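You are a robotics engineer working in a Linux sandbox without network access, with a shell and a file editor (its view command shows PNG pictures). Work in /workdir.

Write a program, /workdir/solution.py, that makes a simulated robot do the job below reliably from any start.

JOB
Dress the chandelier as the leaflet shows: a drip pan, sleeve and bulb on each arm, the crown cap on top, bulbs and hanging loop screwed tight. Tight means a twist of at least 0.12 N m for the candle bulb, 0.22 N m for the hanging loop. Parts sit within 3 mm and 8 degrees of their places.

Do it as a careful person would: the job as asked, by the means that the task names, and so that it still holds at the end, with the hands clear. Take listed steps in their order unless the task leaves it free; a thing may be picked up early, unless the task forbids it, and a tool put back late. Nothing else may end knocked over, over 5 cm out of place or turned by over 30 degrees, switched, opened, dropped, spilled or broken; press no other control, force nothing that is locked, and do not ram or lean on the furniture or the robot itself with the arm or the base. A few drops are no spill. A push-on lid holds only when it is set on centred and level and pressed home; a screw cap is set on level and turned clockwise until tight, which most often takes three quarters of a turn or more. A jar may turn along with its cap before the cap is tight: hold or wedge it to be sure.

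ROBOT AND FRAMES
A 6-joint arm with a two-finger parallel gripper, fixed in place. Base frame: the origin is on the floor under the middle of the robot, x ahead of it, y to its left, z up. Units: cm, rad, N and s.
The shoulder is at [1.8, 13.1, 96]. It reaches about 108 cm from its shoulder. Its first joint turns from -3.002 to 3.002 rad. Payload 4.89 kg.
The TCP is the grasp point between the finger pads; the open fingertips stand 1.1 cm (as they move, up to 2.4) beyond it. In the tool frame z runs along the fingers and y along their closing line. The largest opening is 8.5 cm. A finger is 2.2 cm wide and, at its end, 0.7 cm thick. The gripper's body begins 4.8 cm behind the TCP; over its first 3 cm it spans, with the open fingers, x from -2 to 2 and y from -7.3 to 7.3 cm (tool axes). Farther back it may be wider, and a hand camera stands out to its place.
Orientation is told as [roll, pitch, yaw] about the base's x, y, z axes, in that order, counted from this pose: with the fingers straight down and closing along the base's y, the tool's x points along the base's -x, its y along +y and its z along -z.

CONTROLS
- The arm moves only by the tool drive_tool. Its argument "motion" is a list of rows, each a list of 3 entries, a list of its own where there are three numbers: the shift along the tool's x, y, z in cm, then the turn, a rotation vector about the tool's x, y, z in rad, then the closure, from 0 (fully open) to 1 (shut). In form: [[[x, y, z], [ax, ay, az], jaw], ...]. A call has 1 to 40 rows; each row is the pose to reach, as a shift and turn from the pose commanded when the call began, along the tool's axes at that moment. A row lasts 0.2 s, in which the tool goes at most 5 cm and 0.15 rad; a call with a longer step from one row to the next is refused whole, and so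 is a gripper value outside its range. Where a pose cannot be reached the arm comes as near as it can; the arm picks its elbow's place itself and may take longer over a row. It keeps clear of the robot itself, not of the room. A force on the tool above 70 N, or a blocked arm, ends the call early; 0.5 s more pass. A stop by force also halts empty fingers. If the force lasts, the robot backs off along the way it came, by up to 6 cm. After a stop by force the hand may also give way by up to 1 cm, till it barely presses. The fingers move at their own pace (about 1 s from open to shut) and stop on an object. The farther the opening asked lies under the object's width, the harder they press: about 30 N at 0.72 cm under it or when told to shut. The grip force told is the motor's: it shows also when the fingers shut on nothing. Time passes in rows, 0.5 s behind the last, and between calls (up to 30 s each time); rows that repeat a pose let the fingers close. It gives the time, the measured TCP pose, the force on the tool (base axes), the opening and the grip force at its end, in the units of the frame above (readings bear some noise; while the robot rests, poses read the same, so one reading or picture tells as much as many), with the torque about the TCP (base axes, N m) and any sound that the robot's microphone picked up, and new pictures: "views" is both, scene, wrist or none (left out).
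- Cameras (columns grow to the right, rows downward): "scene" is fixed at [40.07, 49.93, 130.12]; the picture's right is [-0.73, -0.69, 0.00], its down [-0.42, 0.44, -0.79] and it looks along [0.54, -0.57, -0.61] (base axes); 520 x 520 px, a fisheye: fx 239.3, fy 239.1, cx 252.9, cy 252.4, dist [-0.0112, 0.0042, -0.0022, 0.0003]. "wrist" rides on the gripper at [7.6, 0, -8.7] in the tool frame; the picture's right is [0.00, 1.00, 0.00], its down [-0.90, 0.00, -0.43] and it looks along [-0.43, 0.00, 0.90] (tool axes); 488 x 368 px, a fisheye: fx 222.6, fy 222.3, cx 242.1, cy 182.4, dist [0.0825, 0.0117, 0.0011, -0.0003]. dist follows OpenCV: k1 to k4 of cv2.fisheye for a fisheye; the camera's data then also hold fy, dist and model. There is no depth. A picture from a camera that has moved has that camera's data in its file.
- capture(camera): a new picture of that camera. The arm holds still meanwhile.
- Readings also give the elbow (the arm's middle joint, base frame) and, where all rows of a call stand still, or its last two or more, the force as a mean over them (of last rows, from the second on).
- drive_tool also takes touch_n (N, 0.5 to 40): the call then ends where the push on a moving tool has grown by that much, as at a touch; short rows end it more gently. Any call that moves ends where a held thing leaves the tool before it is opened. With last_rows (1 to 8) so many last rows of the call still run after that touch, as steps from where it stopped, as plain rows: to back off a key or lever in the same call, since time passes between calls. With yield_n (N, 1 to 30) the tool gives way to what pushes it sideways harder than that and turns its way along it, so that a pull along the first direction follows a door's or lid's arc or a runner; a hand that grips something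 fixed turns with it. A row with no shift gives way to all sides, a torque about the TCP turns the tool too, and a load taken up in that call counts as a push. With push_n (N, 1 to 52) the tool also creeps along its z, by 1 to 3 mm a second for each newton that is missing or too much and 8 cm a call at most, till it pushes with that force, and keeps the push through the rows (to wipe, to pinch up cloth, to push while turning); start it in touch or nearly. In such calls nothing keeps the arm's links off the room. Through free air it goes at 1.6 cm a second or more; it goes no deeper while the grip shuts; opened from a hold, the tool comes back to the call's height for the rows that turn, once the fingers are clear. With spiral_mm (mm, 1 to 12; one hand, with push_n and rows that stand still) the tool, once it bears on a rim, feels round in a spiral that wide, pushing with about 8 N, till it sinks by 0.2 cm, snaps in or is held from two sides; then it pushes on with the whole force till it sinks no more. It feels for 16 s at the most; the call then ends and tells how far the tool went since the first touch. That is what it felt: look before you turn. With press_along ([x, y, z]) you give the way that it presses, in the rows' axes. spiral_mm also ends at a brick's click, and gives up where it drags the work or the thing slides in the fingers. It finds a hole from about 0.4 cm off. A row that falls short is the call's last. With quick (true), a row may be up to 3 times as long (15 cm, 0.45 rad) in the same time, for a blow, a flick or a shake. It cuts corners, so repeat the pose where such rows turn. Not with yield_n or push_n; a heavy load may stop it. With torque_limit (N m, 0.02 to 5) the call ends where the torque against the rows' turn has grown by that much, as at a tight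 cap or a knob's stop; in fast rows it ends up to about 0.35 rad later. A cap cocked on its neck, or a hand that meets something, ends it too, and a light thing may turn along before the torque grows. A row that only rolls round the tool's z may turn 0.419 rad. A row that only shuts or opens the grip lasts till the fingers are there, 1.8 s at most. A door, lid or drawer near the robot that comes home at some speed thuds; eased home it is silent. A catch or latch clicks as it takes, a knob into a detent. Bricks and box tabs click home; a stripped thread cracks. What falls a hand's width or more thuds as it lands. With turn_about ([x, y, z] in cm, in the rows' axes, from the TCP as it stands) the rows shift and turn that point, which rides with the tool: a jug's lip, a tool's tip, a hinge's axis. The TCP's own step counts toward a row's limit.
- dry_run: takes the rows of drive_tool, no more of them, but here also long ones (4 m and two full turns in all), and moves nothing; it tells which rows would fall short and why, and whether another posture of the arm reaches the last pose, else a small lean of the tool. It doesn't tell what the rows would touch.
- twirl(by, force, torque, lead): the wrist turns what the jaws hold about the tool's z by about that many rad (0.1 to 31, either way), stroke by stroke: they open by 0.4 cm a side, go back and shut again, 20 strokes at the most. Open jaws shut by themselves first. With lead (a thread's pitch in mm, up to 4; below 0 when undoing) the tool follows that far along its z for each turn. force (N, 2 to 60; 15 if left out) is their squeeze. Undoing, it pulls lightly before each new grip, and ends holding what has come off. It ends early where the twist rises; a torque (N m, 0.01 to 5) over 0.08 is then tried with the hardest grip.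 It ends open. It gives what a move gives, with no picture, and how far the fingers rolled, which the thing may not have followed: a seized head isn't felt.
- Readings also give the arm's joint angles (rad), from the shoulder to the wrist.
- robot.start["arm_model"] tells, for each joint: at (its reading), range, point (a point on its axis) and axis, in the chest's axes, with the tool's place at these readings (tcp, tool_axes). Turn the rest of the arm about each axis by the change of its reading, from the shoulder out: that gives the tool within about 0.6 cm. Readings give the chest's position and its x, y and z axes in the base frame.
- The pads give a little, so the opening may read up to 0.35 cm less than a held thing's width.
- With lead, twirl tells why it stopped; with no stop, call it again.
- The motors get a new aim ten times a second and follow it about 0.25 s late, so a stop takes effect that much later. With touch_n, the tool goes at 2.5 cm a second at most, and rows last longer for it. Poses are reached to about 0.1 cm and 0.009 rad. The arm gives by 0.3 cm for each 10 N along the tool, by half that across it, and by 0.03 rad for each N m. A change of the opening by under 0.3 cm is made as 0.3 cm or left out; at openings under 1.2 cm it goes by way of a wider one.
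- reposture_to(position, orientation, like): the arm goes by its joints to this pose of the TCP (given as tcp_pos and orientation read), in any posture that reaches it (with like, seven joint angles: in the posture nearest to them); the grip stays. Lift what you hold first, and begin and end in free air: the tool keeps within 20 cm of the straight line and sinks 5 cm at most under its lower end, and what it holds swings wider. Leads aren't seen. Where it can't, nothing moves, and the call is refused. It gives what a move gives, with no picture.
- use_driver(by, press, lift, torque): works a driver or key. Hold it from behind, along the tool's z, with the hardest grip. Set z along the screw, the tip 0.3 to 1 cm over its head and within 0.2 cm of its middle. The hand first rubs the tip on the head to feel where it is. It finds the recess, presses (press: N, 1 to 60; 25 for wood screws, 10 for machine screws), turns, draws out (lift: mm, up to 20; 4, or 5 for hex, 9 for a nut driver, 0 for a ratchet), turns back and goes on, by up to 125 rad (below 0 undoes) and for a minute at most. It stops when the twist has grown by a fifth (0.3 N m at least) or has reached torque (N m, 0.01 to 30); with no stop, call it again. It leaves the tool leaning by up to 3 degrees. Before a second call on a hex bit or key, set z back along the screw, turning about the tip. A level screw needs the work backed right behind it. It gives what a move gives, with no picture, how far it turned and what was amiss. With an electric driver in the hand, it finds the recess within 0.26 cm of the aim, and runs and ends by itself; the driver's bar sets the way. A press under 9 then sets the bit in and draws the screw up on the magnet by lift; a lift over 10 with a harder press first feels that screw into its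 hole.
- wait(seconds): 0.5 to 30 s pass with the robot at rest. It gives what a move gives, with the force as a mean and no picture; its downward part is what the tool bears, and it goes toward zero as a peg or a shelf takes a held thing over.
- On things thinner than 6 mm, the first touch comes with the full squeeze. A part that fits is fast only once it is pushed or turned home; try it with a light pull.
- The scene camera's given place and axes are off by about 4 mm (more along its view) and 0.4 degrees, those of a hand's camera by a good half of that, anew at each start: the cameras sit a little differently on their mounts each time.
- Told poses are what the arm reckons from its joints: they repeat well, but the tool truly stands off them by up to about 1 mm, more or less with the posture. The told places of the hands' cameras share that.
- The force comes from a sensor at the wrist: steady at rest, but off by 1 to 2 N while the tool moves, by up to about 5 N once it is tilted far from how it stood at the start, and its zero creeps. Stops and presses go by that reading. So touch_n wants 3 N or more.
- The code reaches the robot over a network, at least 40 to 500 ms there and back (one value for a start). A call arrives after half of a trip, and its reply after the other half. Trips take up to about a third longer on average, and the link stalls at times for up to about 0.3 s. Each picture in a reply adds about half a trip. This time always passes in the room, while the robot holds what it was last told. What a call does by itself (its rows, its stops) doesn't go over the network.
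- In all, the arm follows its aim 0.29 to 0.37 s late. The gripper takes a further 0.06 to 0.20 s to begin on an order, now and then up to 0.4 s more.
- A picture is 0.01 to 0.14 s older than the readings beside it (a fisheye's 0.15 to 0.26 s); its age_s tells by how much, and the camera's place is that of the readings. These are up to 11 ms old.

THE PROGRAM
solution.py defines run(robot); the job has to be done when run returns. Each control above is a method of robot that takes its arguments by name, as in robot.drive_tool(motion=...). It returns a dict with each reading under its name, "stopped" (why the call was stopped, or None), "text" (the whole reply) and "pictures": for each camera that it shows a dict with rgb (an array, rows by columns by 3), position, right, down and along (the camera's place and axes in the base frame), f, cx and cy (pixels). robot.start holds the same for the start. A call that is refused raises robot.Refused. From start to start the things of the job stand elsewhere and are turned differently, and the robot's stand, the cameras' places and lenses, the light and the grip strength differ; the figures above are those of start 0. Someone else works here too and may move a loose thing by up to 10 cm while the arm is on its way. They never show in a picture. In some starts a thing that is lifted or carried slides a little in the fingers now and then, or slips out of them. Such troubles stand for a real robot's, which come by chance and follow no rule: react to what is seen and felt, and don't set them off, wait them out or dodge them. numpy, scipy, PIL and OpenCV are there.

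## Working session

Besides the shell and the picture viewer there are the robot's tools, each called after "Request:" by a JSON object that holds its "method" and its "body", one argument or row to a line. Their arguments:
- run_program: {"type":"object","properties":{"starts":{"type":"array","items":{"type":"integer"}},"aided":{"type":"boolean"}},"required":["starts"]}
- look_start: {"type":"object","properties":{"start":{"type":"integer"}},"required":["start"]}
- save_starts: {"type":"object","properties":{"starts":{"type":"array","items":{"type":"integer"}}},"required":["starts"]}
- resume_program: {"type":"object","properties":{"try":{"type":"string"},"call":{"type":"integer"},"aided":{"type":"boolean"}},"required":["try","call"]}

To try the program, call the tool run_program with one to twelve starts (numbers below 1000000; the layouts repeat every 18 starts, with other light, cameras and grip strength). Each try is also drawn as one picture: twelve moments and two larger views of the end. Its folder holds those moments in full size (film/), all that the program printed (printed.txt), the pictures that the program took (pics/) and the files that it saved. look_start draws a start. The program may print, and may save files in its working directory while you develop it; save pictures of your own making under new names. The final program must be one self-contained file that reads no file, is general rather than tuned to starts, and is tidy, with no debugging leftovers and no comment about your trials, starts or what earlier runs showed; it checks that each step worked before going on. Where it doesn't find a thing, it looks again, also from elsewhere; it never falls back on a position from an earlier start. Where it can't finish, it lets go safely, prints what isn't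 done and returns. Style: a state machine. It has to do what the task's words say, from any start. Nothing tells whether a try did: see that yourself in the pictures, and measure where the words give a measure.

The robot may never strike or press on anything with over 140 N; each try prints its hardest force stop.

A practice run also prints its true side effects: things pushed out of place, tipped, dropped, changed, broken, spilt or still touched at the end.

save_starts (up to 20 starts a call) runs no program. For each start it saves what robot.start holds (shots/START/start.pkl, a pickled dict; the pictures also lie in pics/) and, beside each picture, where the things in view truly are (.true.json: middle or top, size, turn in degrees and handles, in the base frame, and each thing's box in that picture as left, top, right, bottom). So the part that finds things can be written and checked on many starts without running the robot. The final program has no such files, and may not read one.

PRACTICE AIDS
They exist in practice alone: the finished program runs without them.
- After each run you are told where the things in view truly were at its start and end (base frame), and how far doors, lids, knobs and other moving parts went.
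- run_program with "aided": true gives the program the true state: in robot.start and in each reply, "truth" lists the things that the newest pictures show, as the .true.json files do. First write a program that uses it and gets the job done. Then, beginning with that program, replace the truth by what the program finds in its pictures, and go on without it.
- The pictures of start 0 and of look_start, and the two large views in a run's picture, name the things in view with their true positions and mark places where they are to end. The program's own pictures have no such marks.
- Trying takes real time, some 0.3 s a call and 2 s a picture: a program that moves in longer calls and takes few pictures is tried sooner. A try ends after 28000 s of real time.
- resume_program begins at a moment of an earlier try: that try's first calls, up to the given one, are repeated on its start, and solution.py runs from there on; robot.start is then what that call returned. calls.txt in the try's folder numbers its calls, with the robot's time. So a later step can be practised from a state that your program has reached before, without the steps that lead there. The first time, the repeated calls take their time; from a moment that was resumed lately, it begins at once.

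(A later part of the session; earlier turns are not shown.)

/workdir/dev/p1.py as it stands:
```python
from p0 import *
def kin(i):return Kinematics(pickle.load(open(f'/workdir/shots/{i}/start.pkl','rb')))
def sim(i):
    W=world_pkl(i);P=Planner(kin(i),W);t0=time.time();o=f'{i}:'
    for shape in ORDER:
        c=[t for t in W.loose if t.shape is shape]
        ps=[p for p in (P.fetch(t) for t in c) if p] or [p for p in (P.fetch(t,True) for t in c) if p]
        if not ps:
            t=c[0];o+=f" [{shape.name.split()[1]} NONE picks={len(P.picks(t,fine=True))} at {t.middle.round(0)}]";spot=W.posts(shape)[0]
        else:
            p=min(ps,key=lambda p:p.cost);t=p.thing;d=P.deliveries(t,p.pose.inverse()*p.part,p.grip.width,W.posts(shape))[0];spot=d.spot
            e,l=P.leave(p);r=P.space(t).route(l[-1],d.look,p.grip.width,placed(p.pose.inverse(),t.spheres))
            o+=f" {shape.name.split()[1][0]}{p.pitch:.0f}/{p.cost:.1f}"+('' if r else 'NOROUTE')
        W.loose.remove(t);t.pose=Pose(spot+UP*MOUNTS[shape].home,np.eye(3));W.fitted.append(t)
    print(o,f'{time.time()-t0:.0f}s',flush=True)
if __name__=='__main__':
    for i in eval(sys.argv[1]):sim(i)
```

```bash
cd /workdir/dev; cat src/55_plan.py src/60_arm.py
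```

```text
# ---------------------------------------------------------------- planning

class Space:
    """How far the arm, the hand and its load (spheres in the tool frame) stay clear of everything; and ways through it."""
    TIGHT, FREE, ROOMY = .2, 1.4, 2.

    def __init__(self, kinematics, world, *without):
        self.kinematics, self.world = kinematics, world
        self.spheres = world.spheres(*without)
        self.tree, self.radii = cKDTree(self.spheres[:, :3]), np.append(self.spheres[:, 3], 0)
        self.floor = TABLE if world.table else TABLE + 28

    def to_walls(self, points):
        """The distance to the wall behind the table and to what stands beside it."""
        if not self.world.table:
            return np.full(points.shape[:-1], np.inf)
        x, y, z = np.moveaxis((points - self.world.table.p) @ self.world.table.R, -1, 0)
        return np.minimum(self.world.half[1] - y, np.maximum(self.world.half[0] - abs(x), z - 16))

    def to_things(self, points, reach):
        distance, index = self.tree.query(points, 3, distance_upper_bound=reach + 2 * self.ROOMY)
        return (distance - self.radii[index]).min(-1)

    def clearance(self, poses, opening, load=None):
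        """One figure for each pose; below zero where something touches or the arm cannot reach."""
        q, slack = self.kinematics.solve(poses)
        result, points = np.full(len(q), -9.), np.vstack([corners(*box) for box in hand_boxes(opening)])
        reached = np.flatnonzero(slack > 0)
        for batch in (reached[i:i + 200] for i in range(0, len(reached), 200)):
            (p, R), links = self.kinematics.chain(q[batch])
            arm = np.linspace(links[:, :, 0], links[:, :, 1], 6, axis=2).reshape(len(p), -1, 3)
            hand = points @ R.swapaxes(1, 2) + p[:, None]
            lowest = hand[..., 2].min(1)
            clear = [hand_gap(Pose(p, R), opening, self.spheres), self.to_walls(hand).min(1),
                     hand[:, points[:, 2] < -3, 2].min(1) - self.floor - .5,
                     np.minimum.reduce([self.to_things(arm, 4.4), self.to_walls(arm), arm[..., 2] - self.floor]).min(1) - 4.4]
            if load is not None:
                held = load[:, :3] @ R.swapaxes(1, 2) + p[:, None]
                clear.append((self.to_things(held, 1.8) - load[:, 3]).min(1))
                lowest = np.minimum(lowest, (held[..., 2] - load[:, 3]).min(1) + .4)
            # The fingertips and the load may come close to the table, but do not count as free there.
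            clear.append(np.interp(lowest - self.floor, (0, .12, 4, 6), (-1, .8, self.FREE, self.ROOMY)))
            result[batch] = np.minimum.reduce(clear)
        return result.reshape(poses.p.shape[:-1])

    def way_out(self, pose, opening, load=None):
        """Poses that lead in straight legs from a tight place into the open, without coming closer to anything; or None."""
        back, steps = -pose.R[:, 2], np.append(np.arange(0, 6, .5), np.arange(6, 24))
        if load is not None:
            # A part may brush what it already rests against.
            touch = (self.to_things(pose.apply(load[:, :3]), 1.8) - load[:, 3]).min()
            load = load - np.array([0, 0, 0, max(.5 - touch, 0)])
        need, lift = min(self.TIGHT, self.clearance(pose, opening, load) - .04), UP * (0. if load is None else .6)
        poses = pose.moved(lift + steps[:, None] * unit(np.array([back, back + UP, UP] if load is None else [UP, back + UP, back]))[:, None])
        clear = self.clearance(poses, opening, load)
        worst = np.minimum.accumulate(clear, 1)
        cost = (.04 * steps + .05 * np.arange(3)[:, None] - 2 * np.minimum(worst, .8) - clear
                - np.minimum(clear, 1).cumsum(1) / (1 + np.arange(len(steps))))
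        cost[(worst < max(need, min(worst[0, 0] - .1, .45))) | (clear < self.FREE) | (steps < 5)] = np.inf
        if np.isfinite(cost).any():
            return [pose.moved(lift), poses.at(np.unravel_index(cost.argmin(), cost.shape))]
        return self.wriggle(pose, opening, load, need)

    def wriggle(self, pose, opening, load, need):
        """Climbs toward more room by small random steps, keeping the best paths, and straightens the first to get out."""
        chance, paths, worst = np.random.default_rng(0), [[pose]], np.array([self.ROOMY])
        for count in range(70):
            parent = chance.integers(len(paths), size=250)
            ends, size = Pose.stack([path[-1] for path in paths]).at(parent), .3 + .02 * count
            swings = turn(chance.normal(size=(250, 3)) * .02 * size * (count > 3 or load is None))
            poses = Pose(ends.p + unit(chance.normal((0, 0, .3), 1, (250, 3))) * min(size, .8), swings @ ends.R)
            clear, away = self.clearance(poses, opening, load), np.linalg.norm(poses.p - pose.p, axis=1)
            score = clear + np.minimum(worst[parent], clear) + .1 * away + .03 * poses.p[:, 2] + chance.normal(0, .05, 250)
            best = [i for i in np.argsort(-score)[:25] if clear[i] >= need]
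            if not best:
                return None
            paths, worst = [paths[parent[i]] + [poses.at(i)] for i in best], np.minimum(worst[parent], clear)[best]
            if clear[best[0]] >= self.FREE + .2 and away[best[0]] >= 5:
                return self.straightened(paths[0], opening, load)[1:]
        return None

    def straightened(self, path, opening, load):
        clear, kept = self.clearance(Pose.stack(path), opening, load), [0]
        while kept[-1] < len(path) - 1:
            i = kept[-1]
            kept.append(next((k for k in range(len(path) - 1, i + 1, -2) if (
                self.clearance(Pose.stack([path[i].blend(path[k], (n - i) / (k - i)) for n in range(i, k)]), opening, load)
                >= np.minimum(clear[i:k], .9) - .05).all()), i + 1))
        return [path[i] for i in kept]

    def leg(self, a, b):
        """Poses along the straight line between two sets of joint angles."""
        n = 2 + int(abs(b - a) @ (90, 90, 60, 30, 30, 12) / 1.5)
        return self.kinematics.chain(np.linspace(a, b, n))[0]

    def route(self, start, goal, opening, load=None):
        """Legs in joint space from one pose to another that keep well clear, as arrays of poses; or None."""
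        ends = Pose.stack([start, goal])
        (a, b), at_ends = self.kinematics.solve(ends)[0], self.clearance(ends, opening, load)

        def passable(one, other):
            poses = self.leg(one, other)
            away = np.linalg.norm(poses.p - ends.p[:, None], axis=2)
            need = np.minimum((at_ends[:, None] - .15 + .08 * away).min(0), self.FREE)
            if load is not None and not self.world.on_table(poses.p[away.min(0) > 12], -4).all():
                return False
            return all((self.clearance(poses.at(part), opening, load) >= need[part]).all() for part in (np.s_[::6], np.s_[:]))

        def stops(end, q, shifts):
            poses = end.moved(shifts)
            free = self.kinematics.solve(poses)[0][self.clearance(poses, opening, load) > self.FREE]
            return [q] + list(itertools.islice((via for via in free if passable(q, via)), 8))

        if at_ends[1] < 0:
            return None
        if passable(a, b):
            return [self.leg(a, b)]
        inward = unit((self.kinematics.origin - ends.p) * (1, 1, 0))
        raised = [np.array([UP * up + way * pull for up in (7, 14, 22, 32) for pull in (0, 8, 20)]) for way in inward]
        scattered = np.random.default_rng(0).normal((0, 0, 14), (10, 10, 8), (60, 3))
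        for shifts in (raised, (scattered, scattered)):
            ways = [np.array([a, out, down, b]) for out, down in itertools.product(*map(stops, (start, goal), (a, b), shifts))]
            for way in sorted(ways, key=lambda w: (abs(np.diff(w, axis=0)) @ (3, 3, 2, 1, 1, .3)).sum()):
                if passable(way[1], way[2]):
                    return [self.leg(one, other) for one, other in zip(way, way[1:]) if (one != other).any()]
        return None


# A pick has the tool's pose and opening; a delivery has the tool's poses for looking, for hovering and for letting go.
Pick = namedtuple('Pick', 'cost thing part grip pitch pose opening')
Delivery = namedtuple('Delivery', 'cost spot look hover release')


class Planner:
    """Chooses how parts are taken, where they go, and how the hand turns them."""
    AWKWARD = 4.5       # a part that costs more than this to fit is first set aside

    def __init__(self, kinematics, world):
        self.kinematics, self.world = kinematics, world

    def space(self, *without):
        return Space(self.kinematics, self.world, *without)

    def strain(self, poses, clearance):
        """The cost of a tight place and of an awkward posture."""
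        slack, rise = self.kinematics.solve(poses)[1].reshape(clearance.shape), poses.R[..., 2, 2]
        cost = 4 * np.maximum(.8 - clearance, 0) + 4 * np.maximum(.2 - slack, 0) + .6 * (1 + rise) ** 2
        return np.where((clearance >= Space.TIGHT) & (rise < .1), cost, np.inf)

    @staticmethod
    def grip_poses(thing, part, grip, ways):
        """Tool poses and their costs for rows of azimuth, pitch, roll, offset across the pads and depth in the fingers."""
        azimuth, pitch, roll, offset, depth = ways.T
        frame = part * grip.frame
        R = frame.R @ hand_axes(*np.radians([azimuth, pitch, roll]))
        x, y, z = R[:, 2].T
        across = np.clip(offset - .5 * x, -.75, .75)
        below = abs(x) * PAD + x * across + abs(y) * (grip.width / 2 + 1.3) - y * grip.aside
        bite = np.minimum((frame.p[2] - TABLE - .17 - below) / np.maximum(-z, .01), depth)
        poses = Pose(frame.p, R) * Pose(np.column_stack([-across, 0 * x + grip.aside, bite - fingertip(grip.width)]), np.eye(3))
        cost = 2 * abs(pitch - grip.best) / grip.most + 4 * abs(y) + abs(roll) / 5 + 1.5 * abs(offset) + 1.2 - bite
        sound = ((bite > .25) & (z < -.3) & (abs(y) < (.15 if thing.shape is LOOP else .55)) & (depth < 1.21)
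                 & (abs(pitch) >= grip.least) & (abs(pitch) <= grip.most) & (abs(roll) <= 7 * (thing.shape is SLEEVE)))
        return poses.at(sound), cost[sound] + (not grip.firm), ways[sound]

    def picks(self, thing, firm, rounds):
        """Ways to close the fingers on a part without touching anything else, the best first.

        A grid of grips is refined in some rounds by scattering new ones round those with most room."""
        space, chance, found = self.space(thing), np.random.default_rng(thing.failures), []
        parts = [thing.pose] + [reversed_pose(SLEEVE, thing.pose)] * bool(thing.shape is SLEEVE and thing.pose.R[2, 2] < .7)
        grid = np.array(list(itertools.product(range(0, 360, 10), range(-150, 151, 10), [0], [0], [1.2])), float)

        def room(poses, width, gap):
            own = hand_gap(poses, width + gap, thing.spheres) + .15
            return np.minimum(space.clearance(poses, width + gap), np.where(own > .25, own + .25, own))

        for part, grip in itertools.product(parts, [g for g in GRIPS[thing.shape] if g.firm or not firm]):
            poses, cost, ways = self.grip_poses(thing, part, grip, grid)
            for spread in .75 ** np.arange(rounds if len(ways) else 0):
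                ways = ways[np.argsort(.1 * cost - np.minimum(room(poses, grip.width, .7), .8))]
                best = ways[np.sort(np.unique(ways[:, :2] // (15, 45), axis=0, return_index=True)[1])[:int(10 + 50 * spread)]]
                scatter = chance.normal(size=(900 // len(best), *best.shape)) * (10, 10, 4 * (thing.shape is SLEEVE), .5, .5) * spread
                poses, cost, ways = self.grip_poses(thing, part, grip, np.vstack([best, *(best + scatter)]))
            for gap in (1.8, 1.1, .7)[:3 if len(ways) else 0]:
                total = cost + self.strain(poses, room(poses, grip.width, gap)) + .3 / gap
                found += [Pick(total[i], thing, part, grip, ways[i, 1], poses.at(i), grip.width + gap)
                          for i in np.flatnonzero(np.isfinite(total))]
        return sorted(found, key=lambda pick: pick.cost)

    def leave(self, pick):
        """The ways out of a pick with the empty hand and with the part, or None if one is lacking."""
        empty = self.space().way_out(pick.pose, pick.opening)
        load = placed(pick.pose.inverse(), pick.thing.spheres)
        laden = empty and self.space(pick.thing).way_out(pick.pose, pick.grip.width, load)
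        return laden and (empty, laden)

    def deliveries(self, thing, held, width):
        """Ways to put a part, held in this pose in the tool frame, on a post; the best first."""
        space, mount, found = self.space(thing), MOUNTS[thing.shape], []
        load = placed(held, thing.shape.spheres)
        turns = Pose(np.zeros((36, 3)), turn(np.outer(np.arange(36) * np.pi / 18, UP))) * held.inverse()
        ahead = unit(np.cross(turns.R[:, :, 1], UP))
        heights = np.append(mount.rest + np.arange(3) * .5, np.linspace(mount.rest, mount.entry + .8, 4)[1:])
        for spot in self.world.posts(thing.shape):
            poses = turns.moved(spot + heights[:, None, None] * UP)
            clear = np.minimum(space.clearance(poses, width + 1.6), space.clearance(poses, width) + .6)
            release = np.array([self.strain(poses.at(i), clear[i:].min(0)) + .2 * i for i in range(3 if thing.shape is PAN else 1)])
            looks = poses.at(-1).moved(np.array([3.5, 1.5, 0])[:, None, None] * ahead + 1.8 * UP)
            look = self.strain(looks, space.clearance(looks, width, load) - .6) + np.array([0, .5, 1])[:, None]
            q = self.kinematics.solve(Pose.stack([poses.at(0), looks.at(0)]))[0].reshape(2, -1, 6)
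            cost = np.where(abs(q[0] - q[1]).max(1) < 1.5, release.min(0) + look.min(0), np.inf)
            found += [Delivery(cost[i], spot, looks.at((look[:, i].argmin(), i)), poses.at((-1, i)), poses.at((release[:, i].argmin(), i)))
                      for i in np.flatnonzero(np.isfinite(cost))]
        return sorted(found, key=lambda delivery: delivery.cost)

    def set_downs(self, thing, held, width):
        """Ways to lay a held part on a free place of the table, turned so that it is easy to take again."""
        space, table, grip = self.space(thing), self.world.table, GRIPS[thing.shape][0]
        spots = table.apply(np.array(list(itertools.product(range(-48, 49, 3), range(-24, 25, 3), [0.]))))
        room = cKDTree(space.spheres[:, :2]).query(spots[:, :2])[0]
        reach = np.linalg.norm((spots - self.kinematics.origin)[:, :2], axis=1)
        bad = np.maximum(12 - room, 0) / 2 + np.maximum(abs(reach - 64) - 10, 0) / 8 + np.linalg.norm(spots - thing.middle, axis=1) / 60
        lowest, found = (thing.spheres[:, 2] - thing.spheres[:, 3]).min(), []
        for i in np.argsort(bad)[:12]:
            moved = thing.pose.moved(spots[i] - thing.middle * (1, 1, 0) - UP * lowest)
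            parts = Pose.stack([moved.turned(turn(UP * a), spots[i]) for a in np.arange(18) * np.pi / 9])
            x, y, _ = ((.1 * heading(self.kinematics.outward(spots[i])) - UP) @ parts.R).T
            again = parts * Pose(grip.frame.p, hand_axes(np.arctan2(y, x), math.radians(grip.best))) * station(-1.4)
            poses = parts * held.inverse()
            cost = bad[i] + sum(self.strain(p, space.clearance(p.moved(UP * .3), width + 1.6)) for p in (poses, again, poses.moved(6 * UP)))
            found += [Delivery(cost[k], spots[i], *(poses.at(k).moved(UP * z) for z in (6, 1, 0))) for k in np.flatnonzero(np.isfinite(cost))]
        return sorted(found, key=lambda delivery: delivery.cost)

    def fetch(self, thing, aside=False):
        """The best pick from which a part can go straight onto the chandelier, or be set aside; else None."""
        best, limit = None, np.inf if aside else self.AWKWARD
        for rounds in (0, 8):
            tried, left = [], 10
            for pick in self.picks(thing, not aside, rounds):
                if pick.cost >= limit - .2 or not left:
                    break
                if any(np.dot(pick.pose.gap(pose), (.3, 1)) < .15 or abs(pick.pitch - pitch) < 5 for pose, pitch in tried):
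                    continue
                held = pick.pose.inverse() * pick.part
                ends = self.set_downs(thing, held, pick.grip.width) if aside else self.deliveries(thing, held, pick.grip.width)
                cost, left = pick.cost + (ends[0].cost * (not aside) if ends else np.inf), left - 1
                blocked = cost < limit and not self.leave(pick)
                tried.append((pick.pose, np.nan if blocked or aside else pick.pitch))
                if cost < limit and not blocked:
                    best, limit = pick._replace(cost=cost), cost
            if best and best.cost < 3:
                break
        return best

    def blockers(self, thing):
        """The loose parts that stand in the way of the best grip on this one."""
        world = copy.copy(self.world)
        world.loose = [thing]
        pick = Planner(self.kinematics, world).fetch(thing, aside=True)
        if not pick:
            return []
        poses = pick.pose.moved(np.arange(6)[:, None] * UP)
        return [t for t in self.world.loose if t is not thing and hand_gap(poses, pick.opening, t.spheres).min() < 1]

    def sweep(self, thing):
        """The best arc of tool poses, five degrees apart and clockwise, for turning a part that stands on its post."""
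        space, thread, arcs = self.space(thing), THREADS[thing.shape], []
        azimuths = self.kinematics.outward(thing.pose.p) + np.radians(np.arange(180, -540, -5))
        for tilt in np.radians(thread.tilts):
            R = hand_axes(azimuths, tilt)
            poses = Pose(thing.pose.p + UP * (thread.height + 1.25) - (fingertip(thread.width) - 1.25) * R[:, :, 2], R)
            free = space.clearance(poses.moved(np.array([.6, -.9])[:, None, None] * UP), thread.clearing).min(0) > .5
            q, slack = self.kinematics.solve(poses)
            free &= slack > .03
            breaks = np.flatnonzero(~free[1:] | ~free[:-1] | (abs(np.diff(q, axis=0)).max(1) > .3)) + 1
            run = max(np.split(np.arange(len(free)), breaks), key=len)
            if len(run) > (39 if thing.shape is LOOP else 5):
                arcs.append((40 / len(run) + 2 * tilt, poses.at(run)))
        return min(arcs, key=lambda arc: arc[0])[1] if arcs else None

    def outlook(self, thing):
        """A planner for the time when this part's turn has come and it is the last of its kind."""
        world = copy.copy(self.world)
        world.fitted = list(world.fitted)
        for shape in ORDER[len(world.fitted):ORDER.index(thing.shape) + ORDER.count(thing.shape) - 1]:
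            spot = min(world.posts(shape), key=lambda p: np.linalg.norm(p - thing.middle))
            world.fitted.append(Thing(shape, UPRIGHT.moved(spot + UP * MOUNTS[shape].home)))
        world.loose = [t for t in world.loose if t is thing or ORDER.index(t.shape) > ORDER.index(thing.shape)]
        return Planner(self.kinematics, world)
# ---------------------------------------------------------------- moving

class Mishap(Exception):
    """A step did not go as planned."""


class Arm:
    """Sends the tool along paths of base-frame poses and keeps the latest readings."""

    def __init__(self, robot):
        self.robot = robot
        self.closure = 0.
        self.read(robot.start)
        self.aim = self.pose

    def read(self, reply):
        self.pose = Pose(np.array(reply['tcp_pos'], float),
                         Rotation.from_euler('xyz', reply['orientation']).as_matrix() * (-1, 1, -1))
        self.opening, self.squeeze = reply['gripper_width'], reply['gripper_force']
        self.force, self.torque = np.array(reply['contact_force'], float), np.array(reply['torque'], float)
        self.stopped = reply['stopped']

    def send(self, poses, **limits):
        """One call with these rows. Rows count from the commanded pose, which has to be reckoned along."""
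        back = self.aim.inverse()
        rows = [[(back * a).p.tolist(), turn_of((back * a).R).tolist(), self.closure] for a in poses]
        self.read(self.robot.drive_tool(motion=rows, **limits))
        distance, angle = poses[-1].gap(self.pose)
        self.aim = self.pose if self.stopped or distance > .4 or angle > .03 else poses[-1]
        return not self.stopped and distance < .8

    def anchor(self):
        """Counts the next move from where the tool truly is, which takes out the error of the moves before."""
        self.aim = self.pose

    def follow(self, poses, step=4.5, angle=.14, **limits):
        """Goes through the poses in straight legs; tells whether the tool got to the end."""
        rows = along([self.aim] + list(poses), step, angle)
        while rows:
            n = next((i for i, a in enumerate(rows) if i == 39 or self.aim.gap(a)[1] > 2.8), len(rows))
            now, rows = rows[:n], rows[n:]
            if not self.send(now if rows else now + now[-1:], **limits):
                return False
        return True

    def creep(self, poses, step=.4, touch=8):
        """The same, slowly, and only until the tool touches something."""
        return self.follow(poses, step, step / 12, touch_n=touch)

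    def jaws(self, opening):
        self.closure = float(np.clip(1 - opening / OPEN, 0, 1))
        self.send([self.aim] * 3)
```

```bash
cd /workdir/dev; cat src/70_job.py; cat lib.py p0.py p2.py par.sh
```

```text
# ---------------------------------------------------------------- the job

class Job:
    """The state machine. Each state is a method that does one step, checks it, and returns the next state."""
    PATIENCE = 25       # mishaps after which the job is given up
    # Rings of survey views about the arm's first axis: radius, degrees between views, tilt and swivel of the hand.
    SWEEPS = [[(51, 22, -.1, 0), (75, 14, -.05, 0)], [(42, 25, -.1, .9), (62, 17, -.1, -.9), (78, 15, .05, .9)],
              [(48, 21, -.1, -1.5), (68, 15, 0, 1.5)]]

    def __init__(self, robot):
        self.robot, self.arm, self.world = robot, Arm(robot), World()
        self.kinematics = Kinematics(robot.start)
        self.planner = Planner(self.kinematics, self.world)
        self.seat, self.blue = UPRIGHT, None        # the camera's error on the hand, and the table's colour
        self.thing = self.pick = self.held = self.delivery = None
        self.aside, self.attempts, self.mishaps = False, 0, 0
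        self.awkward = None

    def run(self):
        state = self.survey
        while state:
            try:
                state = self.step(state)
            except (Mishap, self.robot.Refused) as trouble:
                print(f'{state.__name__}: {trouble}')
                self.mishaps += 1
                state = self.recover if self.mishaps < self.PATIENCE else None if state == self.finish else self.finish

    @staticmethod
    def step(state):
        return state()

    # ---- what the states share

    def look(self):
        view = View(self.robot.capture(camera='wrist')['pictures']['wrist'], self.blue, self.arm.pose, self.arm.opening)
        view.camera, self.blue = view.told * self.seat, view.blue
        return view

    def situation(self):
        """The space round the hand, its opening and its load."""
        if self.held:
            return self.planner.space(self.thing), self.arm.opening, placed(self.held, self.thing.shape.spheres)
        return self.planner.space(), self.arm.opening, None

    def withdraw(self):
        """Leaves a tight place."""
        space, opening, load = self.situation()
        if space.clearance(self.arm.aim, opening, load) < Space.FREE:
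            way = space.way_out(self.arm.aim, opening, load) or [self.arm.aim.moved(UP * 3)]
            if not self.arm.creep(way, .5, 15):
                raise Mishap('the way out is blocked')

    def travel(self, goal):
        """Goes to a pose in the open; tells whether there was a way."""
        space, opening, load = self.situation()
        legs = space.route(self.arm.aim, goal, opening, load)
        for leg in legs or []:
            if not self.arm.follow([leg.at(i) for i in range(len(leg.p) - 1, 0, -2)][::-1]):
                raise Mishap(self.arm.stopped or 'the arm fell short')
        return bool(legs)

    def sweep(self, rings):
        """Pictures from above, from all places on these rings that look onto the table."""
        origin, views = self.kinematics.origin * (1, 1, 0), []
        ground = np.stack(np.meshgrid(np.arange(-110, 130, 1.5), np.arange(-130, 130, 1.5), [TABLE]), -1)[:, :, 0]
        blue = np.zeros(ground.shape[:2], np.uint8)
        poses = [Pose(origin + radius * heading(a) + UP * 109, hand_axes(a + swivel, tilt))
                 for radius, step, tilt, swivel in rings for a in np.radians(np.arange(-130 // step * step, 131, step))]
        seen = [View(picture) for picture in self.robot.start['pictures'].values()]
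        while True:
            for view in seen:
                blue |= View.sample(view.colour['table'] * view.free, view.pixels(ground)) > .7
            hull = cv2.convexHull(np.float32(ground[largest_patch(blue, 3)][:, :2]))
            wanted = [i for i, a in enumerate(poses) if cv2.pointPolygonTest(hull, a.p[:2].tolist(), True) > -9]
            if not wanted:
                return views
            pose = poses.pop(min(wanted, key=lambda i: np.linalg.norm(poses[i].p - self.arm.pose.p)))
            seen = [self.look()] if self.travel(pose) else []
            views += seen

    def circle(self, centre, swivels):
        """Pictures of a place from above, from several sides."""
        views = []
        for azimuth in self.kinematics.outward(centre) + np.radians(swivels):
            poses = (Pose(centre * (1, 1, 0) + UP * 109 - back * heading(azimuth), hand_axes(azimuth, -.1)) for back in (13, 9, 5))
            if any(self.travel(pose) for pose in poses):
                views.append(self.look())
        return views

    def find_again(self, thing):
        """Measures a resting part in a new picture; gives the fit."""
        view = self.look()
        return self.world.measure(thing.shape, thing.pose, [view], [self.world.sight(view, thing.spheres, thing)]), view

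    def has_grip(self, width):
        return self.arm.squeeze > 6 and abs(self.arm.opening - width) < .75

    # ---- the states

    def survey(self):
        """Finds the chandelier, the furnishings and all loose parts."""
        world, views = self.world, []
        self.arm.jaws(OPEN)
        for rings in self.SWEEPS:
            views += self.sweep(rings)
            if not world.chandelier:
                if not views or not world.find_chandelier(views):
                    continue
                views += self.circle(world.chandelier.pose.p, (-150, -80, 80, 150))
                found, self.seat = calibrate(world.chandelier.pose, views)
                world.chandelier.pose = found.pose
            world.find_furnishings(views)
            if not world.find_parts(views):
                break
        if not world.chandelier:
            raise Mishap('the chandelier is not in sight')
        self.awkward = [t for t in world.loose if not self.planner.outlook(t).fetch(t)]
        return self.choose

    def choose(self):
        """Picks the next part of the leaflet's order, or a part that has to be set aside first."""
        world, planner = self.world, self.planner
        if len(world.fitted) == len(ORDER):
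            return self.finish
        shape = ORDER[len(world.fitted)]
        due = sorted((t for t in world.loose if t.shape is shape), key=lambda t: (t.failures, t not in self.awkward))
        trapped = (t for t in self.awkward if t.shape is not shape)
        options = itertools.chain(((t, True) for t in trapped), ((t, False) for t in due if t in self.awkward),
                                  ((t, True) for t in due if t in self.awkward), ((t, False) for t in due), ((t, True) for t in due),
                                  ((other, True) for t in due for other in planner.blockers(t)))
        for self.thing, self.aside in options:
            self.pick = planner.fetch(self.thing, self.aside)
            if self.pick:
                return self.approach
        raise Mishap(f'no {shape.name} is within reach')

    def approach(self):
        """Goes over the part, measures it again, and puts the open fingers round it."""
        thing, pick = self.thing, self.pick
        way = [pick.pose] + self.planner.leave(pick)[0]
        self.arm.jaws(pick.opening)
        if not self.travel(way[-1]):
            raise Mishap(f'no way leads to the {thing.shape.name}')
        found, view = self.find_again(thing)
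        if found.seen > .25:
            if found.match < .45:
                raise Mishap(f'the {thing.shape.name} is no longer where it was')
            shift, thing.pose = found.pose * thing.pose.inverse(), found.pose
            if np.dot(pick.pose.gap(shift * pick.pose), (1, 3)) > .6:
                return self.choose
            self.pick, way = pick._replace(part=shift * pick.part, pose=shift * pick.pose), [shift * pose for pose in way]
        self.arm.anchor()
        if not self.arm.creep(way[::-1]) and self.arm.pose.gap(way[0])[0] > .25:
            raise Mishap(f'the fingers touched something on the way to the {thing.shape.name}')
        return self.grip

    def grip(self):
        """Centres the fingers by a last picture, closes them, and lifts."""
        thing, pick, arm = self.thing, self.pick, self.arm
        found, view = self.find_again(thing)
        shift = Pose(np.zeros(3), np.eye(3))
        if found.match > .5 and found.seen > .25:
            shift, thing.pose = found.pose * thing.pose.inverse(), found.pose
        pose, part = shift * pick.pose, shift * pick.part
        if pose.gap(arm.pose)[0] > .08:
            arm.anchor()
            arm.creep([pose], .1)
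        for harder in (0, .35):
            arm.jaws(pick.grip.width - .45 - harder)
            if arm.squeeze > 10:
                break
        if not self.has_grip(pick.grip.width):
            raise Mishap(f'the fingers missed the {thing.shape.name}')
        held = arm.pose.inverse() * part
        centre = (held * pick.grip.frame).p
        if pick.grip.firm:
            held = held.turned(shortest_turn(held.R[:, 2], unit(held.R[:, 2] * (1, 0, 1))), centre)
        self.held, self.attempts = held.moved(np.array([0, -pick.grip.aside - centre[1], 0])), 0
        thing.pose = part
        self.withdraw()
        return self.carry

    def carry(self):
        """Brings the part over its post, or over a free place on the table."""
        thing, width = self.thing, self.pick.grip.width
        ends = [] if self.aside else self.planner.deliveries(thing, self.held, width)
        if not any(self.travel((delivery := end).look) for end in ends[:12]):
            self.aside = True
            if not any(self.travel((delivery := end).look) for end in self.planner.set_downs(thing, self.held, width)[:12]):
                raise Mishap(f'there is no way with the {thing.shape.name}')
        if not self.has_grip(width):
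            raise Mishap(f'the {thing.shape.name} has slipped out')
        self.delivery = delivery
        return self.set_down if self.aside else self.align

    def set_down(self):
        thing, arm = self.thing, self.arm
        if arm.creep([self.delivery.hover], touch=6):
            arm.creep([self.delivery.release.moved(UP * -.3)], .1, 5)
        thing.pose = arm.pose * self.held
        thing.pose = thing.pose.moved(UP * (TABLE - (thing.spheres[:, 2] - thing.spheres[:, 3]).min()))
        self.let_go()
        found, view = self.find_again(thing)
        if found.match < .45:
            raise Mishap(f'the {thing.shape.name} is not where it was laid')
        thing.pose, self.awkward = found.pose, [t for t in self.awkward if t is not thing]
        return self.choose

    def let_go(self):
        self.held = None
        self.arm.jaws(self.pick.grip.width + 1.6)
        self.withdraw()

    def align(self):
        """Measures the part in the hand and its post in one picture, and brings the one over the other."""
        thing, arm, mount = self.thing, self.arm, MOUNTS[self.thing.shape]
        view = self.look()
        found = fit(thing.shape, arm.pose * self.held, [view], spread=(.06, .03, .06, .005, .015, .005), frame=arm.pose.R)
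        self.held = arm.pose.inverse() * found.pose
        post = UPRIGHT.moved(self.delivery.spot)
        mask = self.world.sight(view, placed(post, mount.post.spheres), thing) & view.clear_of(placed(found.pose, thing.shape.spheres))
        seen = fit(mount.post, post, [view], [mask], (.06, .06, .03, 1e-4, 1e-4, 1e-4), spans=(3, 2, 1.5, 1, 1))
        spot = (seen.pose.p if seen.match > .4 and seen.seen > .2 else post.p) * (1, 1, 0) + UP * TABLE
        drop = (self.delivery.release * self.held).p[2] - TABLE
        upright = Pose(spot, shortest_turn(found.pose.R[:, 2], UP) @ found.pose.R) * self.held.inverse()
        self.delivery = self.delivery._replace(hover=upright.moved(UP * (mount.entry + .4)), release=upright.moved(UP * drop))
        arm.anchor()
        if not arm.follow([self.delivery.hover.moved(UP * .6)], 1.5):
            raise Mishap(arm.stopped or 'the arm fell short')
        return self.insert

    def insert(self):
        """Lowers the part onto its post, feeling round for the hole if it lands on the rim."""
        thing, arm, mount, delivery = self.thing, self.arm, MOUNTS[self.thing.shape], self.delivery

        def height():
            return (arm.pose * self.held).p[2] - TABLE
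        end = delivery.release.moved(UP * (.1 if thing.shape in (PAN, SLEEVE) else -.25))
        arm.anchor()
        arm.follow([delivery.hover], .3)
        arm.anchor()
        mouth = delivery.hover.moved(-UP * min(2., delivery.hover.p[2] - end.p[2]))
        if arm.creep([mouth], .12, 6) and height() > mount.rest + 1:
            arm.creep([end], .3, 7)
        if height() > mount.caught:
            self.attempts += 1
            if not arm.follow([delivery.look.moved((arm.aim.p - delivery.look.p) * (1, 1, 0)), delivery.look], 1.):
                raise Mishap(f'the {thing.shape.name} is stuck')
            if self.attempts > 3:
                raise Mishap(f'the {thing.shape.name} does not go on')
            return self.align
        self.world.loose.remove(thing)
        self.world.fitted.append(thing)
        thing.pose = Pose(delivery.spot + UP * mount.rest, (delivery.release * self.held).R)
        self.let_go()
        return self.check

    def check(self):
        thing = self.thing
        view = self.look()
        found = fit(thing.shape, thing.pose, [view], [self.world.sight(view, thing.spheres, thing)], (.1, .1, .2, .02, .02, 1e-4))
        return self.screw if thing.shape in THREADS else self.choose

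    def screw(self):
        """Turns a bulb or the loop clockwise, stroke by stroke, until the wrist feels the twist that it needs."""
        thing, arm, thread, mount = self.thing, self.arm, THREADS[self.thing.shape], MOUNTS[self.thing.shape]
        arc = self.planner.sweep(thing)
        arm.jaws(thread.clearing)
        space, azimuths = self.planner.space(), np.arctan2(-arc.R[:, 0, 1], arc.R[:, 1, 1]) if arc else []

        def first(ring):
            """Where on the arc a stroke can begin: the flat loop has to be taken by its faces."""
            off = abs(np.sin(azimuths[:37] - ring))
            return off.argmin() if thing.shape is LOOP else 0
        ring = bearing(thing.pose.R[:, 0])
        entries = ((i, space.way_out(arc.at(i), thread.clearing)) for i in range(first(ring), len(azimuths), 6))
        at, way = next(((i, way) for i, way in entries if way and self.travel(way[-1])), (0, None))
        if not way:
            raise Mishap(f'the hand cannot get round the {thing.shape.name}')
        view = self.look()
        found = fit(thing.shape, thing.pose, [view], spread=(.05, .05, .05, .01, .01, .2 if thing.shape is LOOP else 1e-4))
        arc = arc.moved((found.pose.p - thing.pose.p) * (1, 1, 0))
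        ring, turned, sunk = bearing(found.pose.R[:, 0]), 0., 0.
        arm.anchor()
        if not arm.creep(way[::-1] + [arc.at(at)]):
            raise Mishap(f'the fingers touched the {thing.shape.name} too soon')

        def torque():
            return arm.torque[2] + np.cross(arm.pose.p - thing.pose.p, arm.force)[2] / 100
        while turned < (mount.rest - mount.home) / thread.lead + 3:
            begin = first(ring)
            arm.follow([arc.at(i).moved(-UP * sunk) for i in np.linspace(at, begin, abs(at - begin) + 1, dtype=int)[::1]], angle=.14)
            at, idle, twist = begin, torque(), 0.
            arm.jaws(thread.holding)
            if not self.has_grip(thread.width):
                raise Mishap(f'the fingers missed the {thing.shape.name}')
            while at < len(azimuths) - 1 and twist < thread.twist:
                ahead = np.arange(at + 1, at + 2 if twist > .06 else len(azimuths))
                depths = np.minimum(sunk + (ahead - at) * thread.lead / 72, mount.rest - mount.home)
                poses = [arc.at(i).moved(-UP * z) for i, z in zip(ahead, depths)]
                arm.follow(poses, **({} if twist > .06 else {'torque_limit': .4 * thread.twist}))
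                done = np.argmin([pose.gap(arm.aim)[1] for pose in poses])
                at, sunk, turned, twist = ahead[done], depths[done], turned + (done + 1) / 72, torque() - idle
            held, ring = torque(), azimuths[at]
            arm.jaws(thread.clearing)
            if held - torque() > .85 * thread.twist:
                thing.pose = Pose(thing.pose.p + UP * (mount.home - mount.rest), turn(UP * ring))
                self.withdraw()
                return self.choose
        raise Mishap(f'the {thing.shape.name} does not get tight')

    def recover(self):
        """Puts down what is still held and gets clear, before looking at everything again."""
        if self.thing:
            self.thing.failures += 1
        if self.held and self.has_grip(self.pick.grip.width):
            self.aside = True
            self.withdraw()
            return self.carry
        self.held = None
        if self.arm.squeeze > 3:
            self.arm.jaws(self.arm.opening + 1.2)
        self.withdraw()
        return self.survey

    def finish(self):
        self.withdraw()
        for shape in ORDER[len(self.world.fitted):]:
            print(f'Not done: a {shape.name} is not on.')


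def run(robot):
    Job(robot).run()
import glob,pickle,sys,time
sys.path.insert(0,'/workdir/dev')
for f in sorted(glob.glob('/workdir/dev/src/*.py')):exec(compile(open(f).read(),f,'exec'))
from truth import truth
from mont import mont
np.set_printoptions(precision=3,suppress=True,linewidth=220)
def load(path,skip=0):
    S=pickle.load(open(path,'rb'))[skip:];V=[];blue=None
    for s in S:
        v=View(s,blue,Pose(s['tcp'],s['R']) if 'scene' not in str(s['tag']) else None,s.get('w',8.5));v.raw=s['rgb'];v.tag=s['tag'];V.append(v)
        if v.tool is not None:blue=v.blue
    return V
def survey(i):return load(f'/workdir/data/survey{i}.pkl',2)
def draw(v,items=(),spheres=None,k=2,mask=None):
    im=cv2.resize(v.raw[:,:,::-1],None,fx=k,fy=k,interpolation=cv2.INTER_CUBIC)
    if mask is not None:im[cv2.resize(mask,None,fx=k,fy=k,interpolation=cv2.INTER_NEAREST)==0,2]=110
    for shape,pose,col in items:
        p=v.outline(shape,pose)[0]
        for u in np.rint((v.pixels(p)+.5)*k-.5).astype(int):
            if 0<=u[0]<im.shape[1] and 0<=u[1]<im.shape[0]:im[u[1],u[0]]=col
    if spheres is not None:
        for s in spheres:
            u=(v.pixels(s[:3])+.5)*k-.5;cv2.circle(im,(int(u[0]*16),int(u[1]*16)),int(16*k*s[3]*v.focal[0]/np.linalg.norm(s[:3]-v.camera.p)),(0,255,0),1,cv2.LINE_AA,4)
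    return im

KIND={'pan':PAN,'sleeve':SLEEVE,'cap':CAP,'bulb':BULB,'loop':LOOP}
def rect(v,o,u,w,ur,wr,res=.03,grid=1):
    a,b=np.meshgrid(np.arange(*ur,res),np.arange(wr[1],wr[0],-res))
    im=cv2.remap(v.raw[:,:,::-1].copy(),v.pixels(o+a[...,None]*u+b[...,None]*w).astype(np.float32),None,cv2.INTER_CUBIC)
    f=lambda x,y:(int(round((x-ur[0])/res)),int(round((wr[1]-y)/res)))
    for x in np.arange(math.ceil(ur[0]),ur[1],grid):
        for y in np.arange(math.ceil(wr[0]),wr[1],grid):cv2.circle(im,f(x,y),1,(0,0,255) if x%5==0 or y%5==0 else (0,255,255),-1)
    return im,f
MID={'drip pan':.8,'candle sleeve':3.55,'candle bulb':4.85,'crown cap':.75,'hanging loop':3.}

def world_of(i):
    V=survey(i);W=World();assert W.find_chandelier(V)
    f,seat=calibrate(W.chandelier.pose,V);W.chandelier.pose=f.pose;W.find_furnishings(V)
    return V,W,W.find_parts(V)
from lib import *
SH={s.name:s for s in (PAN,SLEEVE,BULB,CAP,LOOP,CHANDELIER,BLOCK,BOARD,LEAFLET)}
def world_pkl(i):
    c,f,l,t,h=pickle.load(open(f'/workdir/data/world{i}.pkl','rb'));W=World()
    g=lambda ts:[Thing(SH[n],Pose(p,R)) for n,p,R in ts]
    W.chandelier=g(c)[0];W.furnishings=g(f);W.loose=g(l);W.table=Pose(*t);W.half=h
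    if i==10:W.loose.append(Thing(SLEEVE,Pose(np.array([59.8,-1.1,74.]),np.eye(3))))
    if i==14:W.loose.append(Thing(SLEEVE,Pose(np.array([78.1,3.,75.15]),np.eye(3))))
    return W
def top(W,k=4.4,extra=None):
    im=np.full((int(80*k),int(128*k),3),255,np.uint8);T=W.table.inverse()
    f=lambda p:(int((p[0]+64)*k*16),int((40-p[1])*k*16))
    cv2.rectangle(im,f((-60,-35)),f((60,35)),(220,190,160),-1,8,4)
    col={PAN:(40,90,140),SLEEVE:(0,160,0),BULB:(255,255,255),CAP:(0,0,255),LOOP:(255,0,255),CHANDELIER:(0,0,0),BLOCK:(100,170,210),BOARD:(130,200,240),LEAFLET:(180,180,180)}
    for t in W.furnishings+W.loose+W.fitted+[W.chandelier]:
        for s in placed(T,t.spheres):cv2.circle(im,f(s),int(s[3]*k*16),col[t.shape],-1,cv2.LINE_AA,4)
    for r in (60,80,90):cv2.circle(im,f(T.apply(np.array([6,0,74.]))),int(r*k*16),(0,200,255),1,cv2.LINE_AA,4)
    return im
if __name__=='__main__':
    mont([top(world_pkl(i)) for i in range(18)],'m.png',3,1)
from p1 import *
def hand_img(W,pose,opening,target,k=14,load=None):
    "top and two side views around target"
    ims=[];T=W.table.R
    for a,b in ((T[:,0],T[:,1]),(T[:,0],UP),(T[:,1],UP)):
        im=np.full((440,440,3),255,np.uint8);c=target+UP*9*(b@UP)
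        f=lambda p:(int((220+(p-c)@a*k)*16),int((220-(p-c)@b*k)*16))
        col={PAN:(40,90,140),SLEEVE:(0,160,0),BULB:(200,200,0),CAP:(0,0,255),LOOP:(255,0,255),CHANDELIER:(0,0,0),BLOCK:(100,170,210),BOARD:(130,200,240),LEAFLET:(180,180,180)}
        for t in W.things():
            for s in t.spheres:
                if np.linalg.norm((s[:3]-target)[:2])<20:cv2.circle(im,f(s[:3]),int(s[3]*k*16),col[t.shape],1,cv2.LINE_AA,4)
        if pose is not None:
            for bx in hand_boxes(opening):
                cv2.polylines(im,[cv2.convexHull(np.array([f(p) for p in pose.apply(corners(*bx))]))],True,(255,0,0),1,cv2.LINE_AA,4)
        ims.append(im)
    return ims
def near(W,xy):return min(W.loose,key=lambda t:np.linalg.norm(t.middle[:2]-xy))
def stage(W,shape,keep):
    for s in ORDER:
        if s is shape:break
        t=next(t for t in W.loose if t.shape is s and t is not keep);W.loose.remove(t);t.pose=Pose(W.posts(s)[0]+UP*MOUNTS[s].home,np.eye(3));W.fitted.append(t)
if __name__=='__main__':
  ims=[];L=[]
  for i,xy in eval(sys.argv[1]):
    W=world_pkl(i);t=near(W,xy);P=Planner(kin(i),W);ps=P.picks(t,fine=True);print(i,t.shape.name,t.middle,len(ps),[(round(p.cost,1),p.pitch,bool(P.leave(p))) for p in ps[:3]])
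    ims.append(hand_img(W,ps[0].pose if ps else None,ps[0].opening if ps else 0,t.middle)[0]);L.append(f'{i} {t.shape.name}')
  mont(ims,'m.png',4,1,L)
#!/bin/bash
export OMP_NUM_THREADS=1 OPENBLAS_NUM_THREADS=1
timeout 560 python3 $1 "${2:-range(0,18,2)}" > o1.txt 2>&1 & timeout 560 python3 $1 "${3:-range(1,18,2)}" > o2.txt 2>&1; wait; cat o1.txt o2.txt
```

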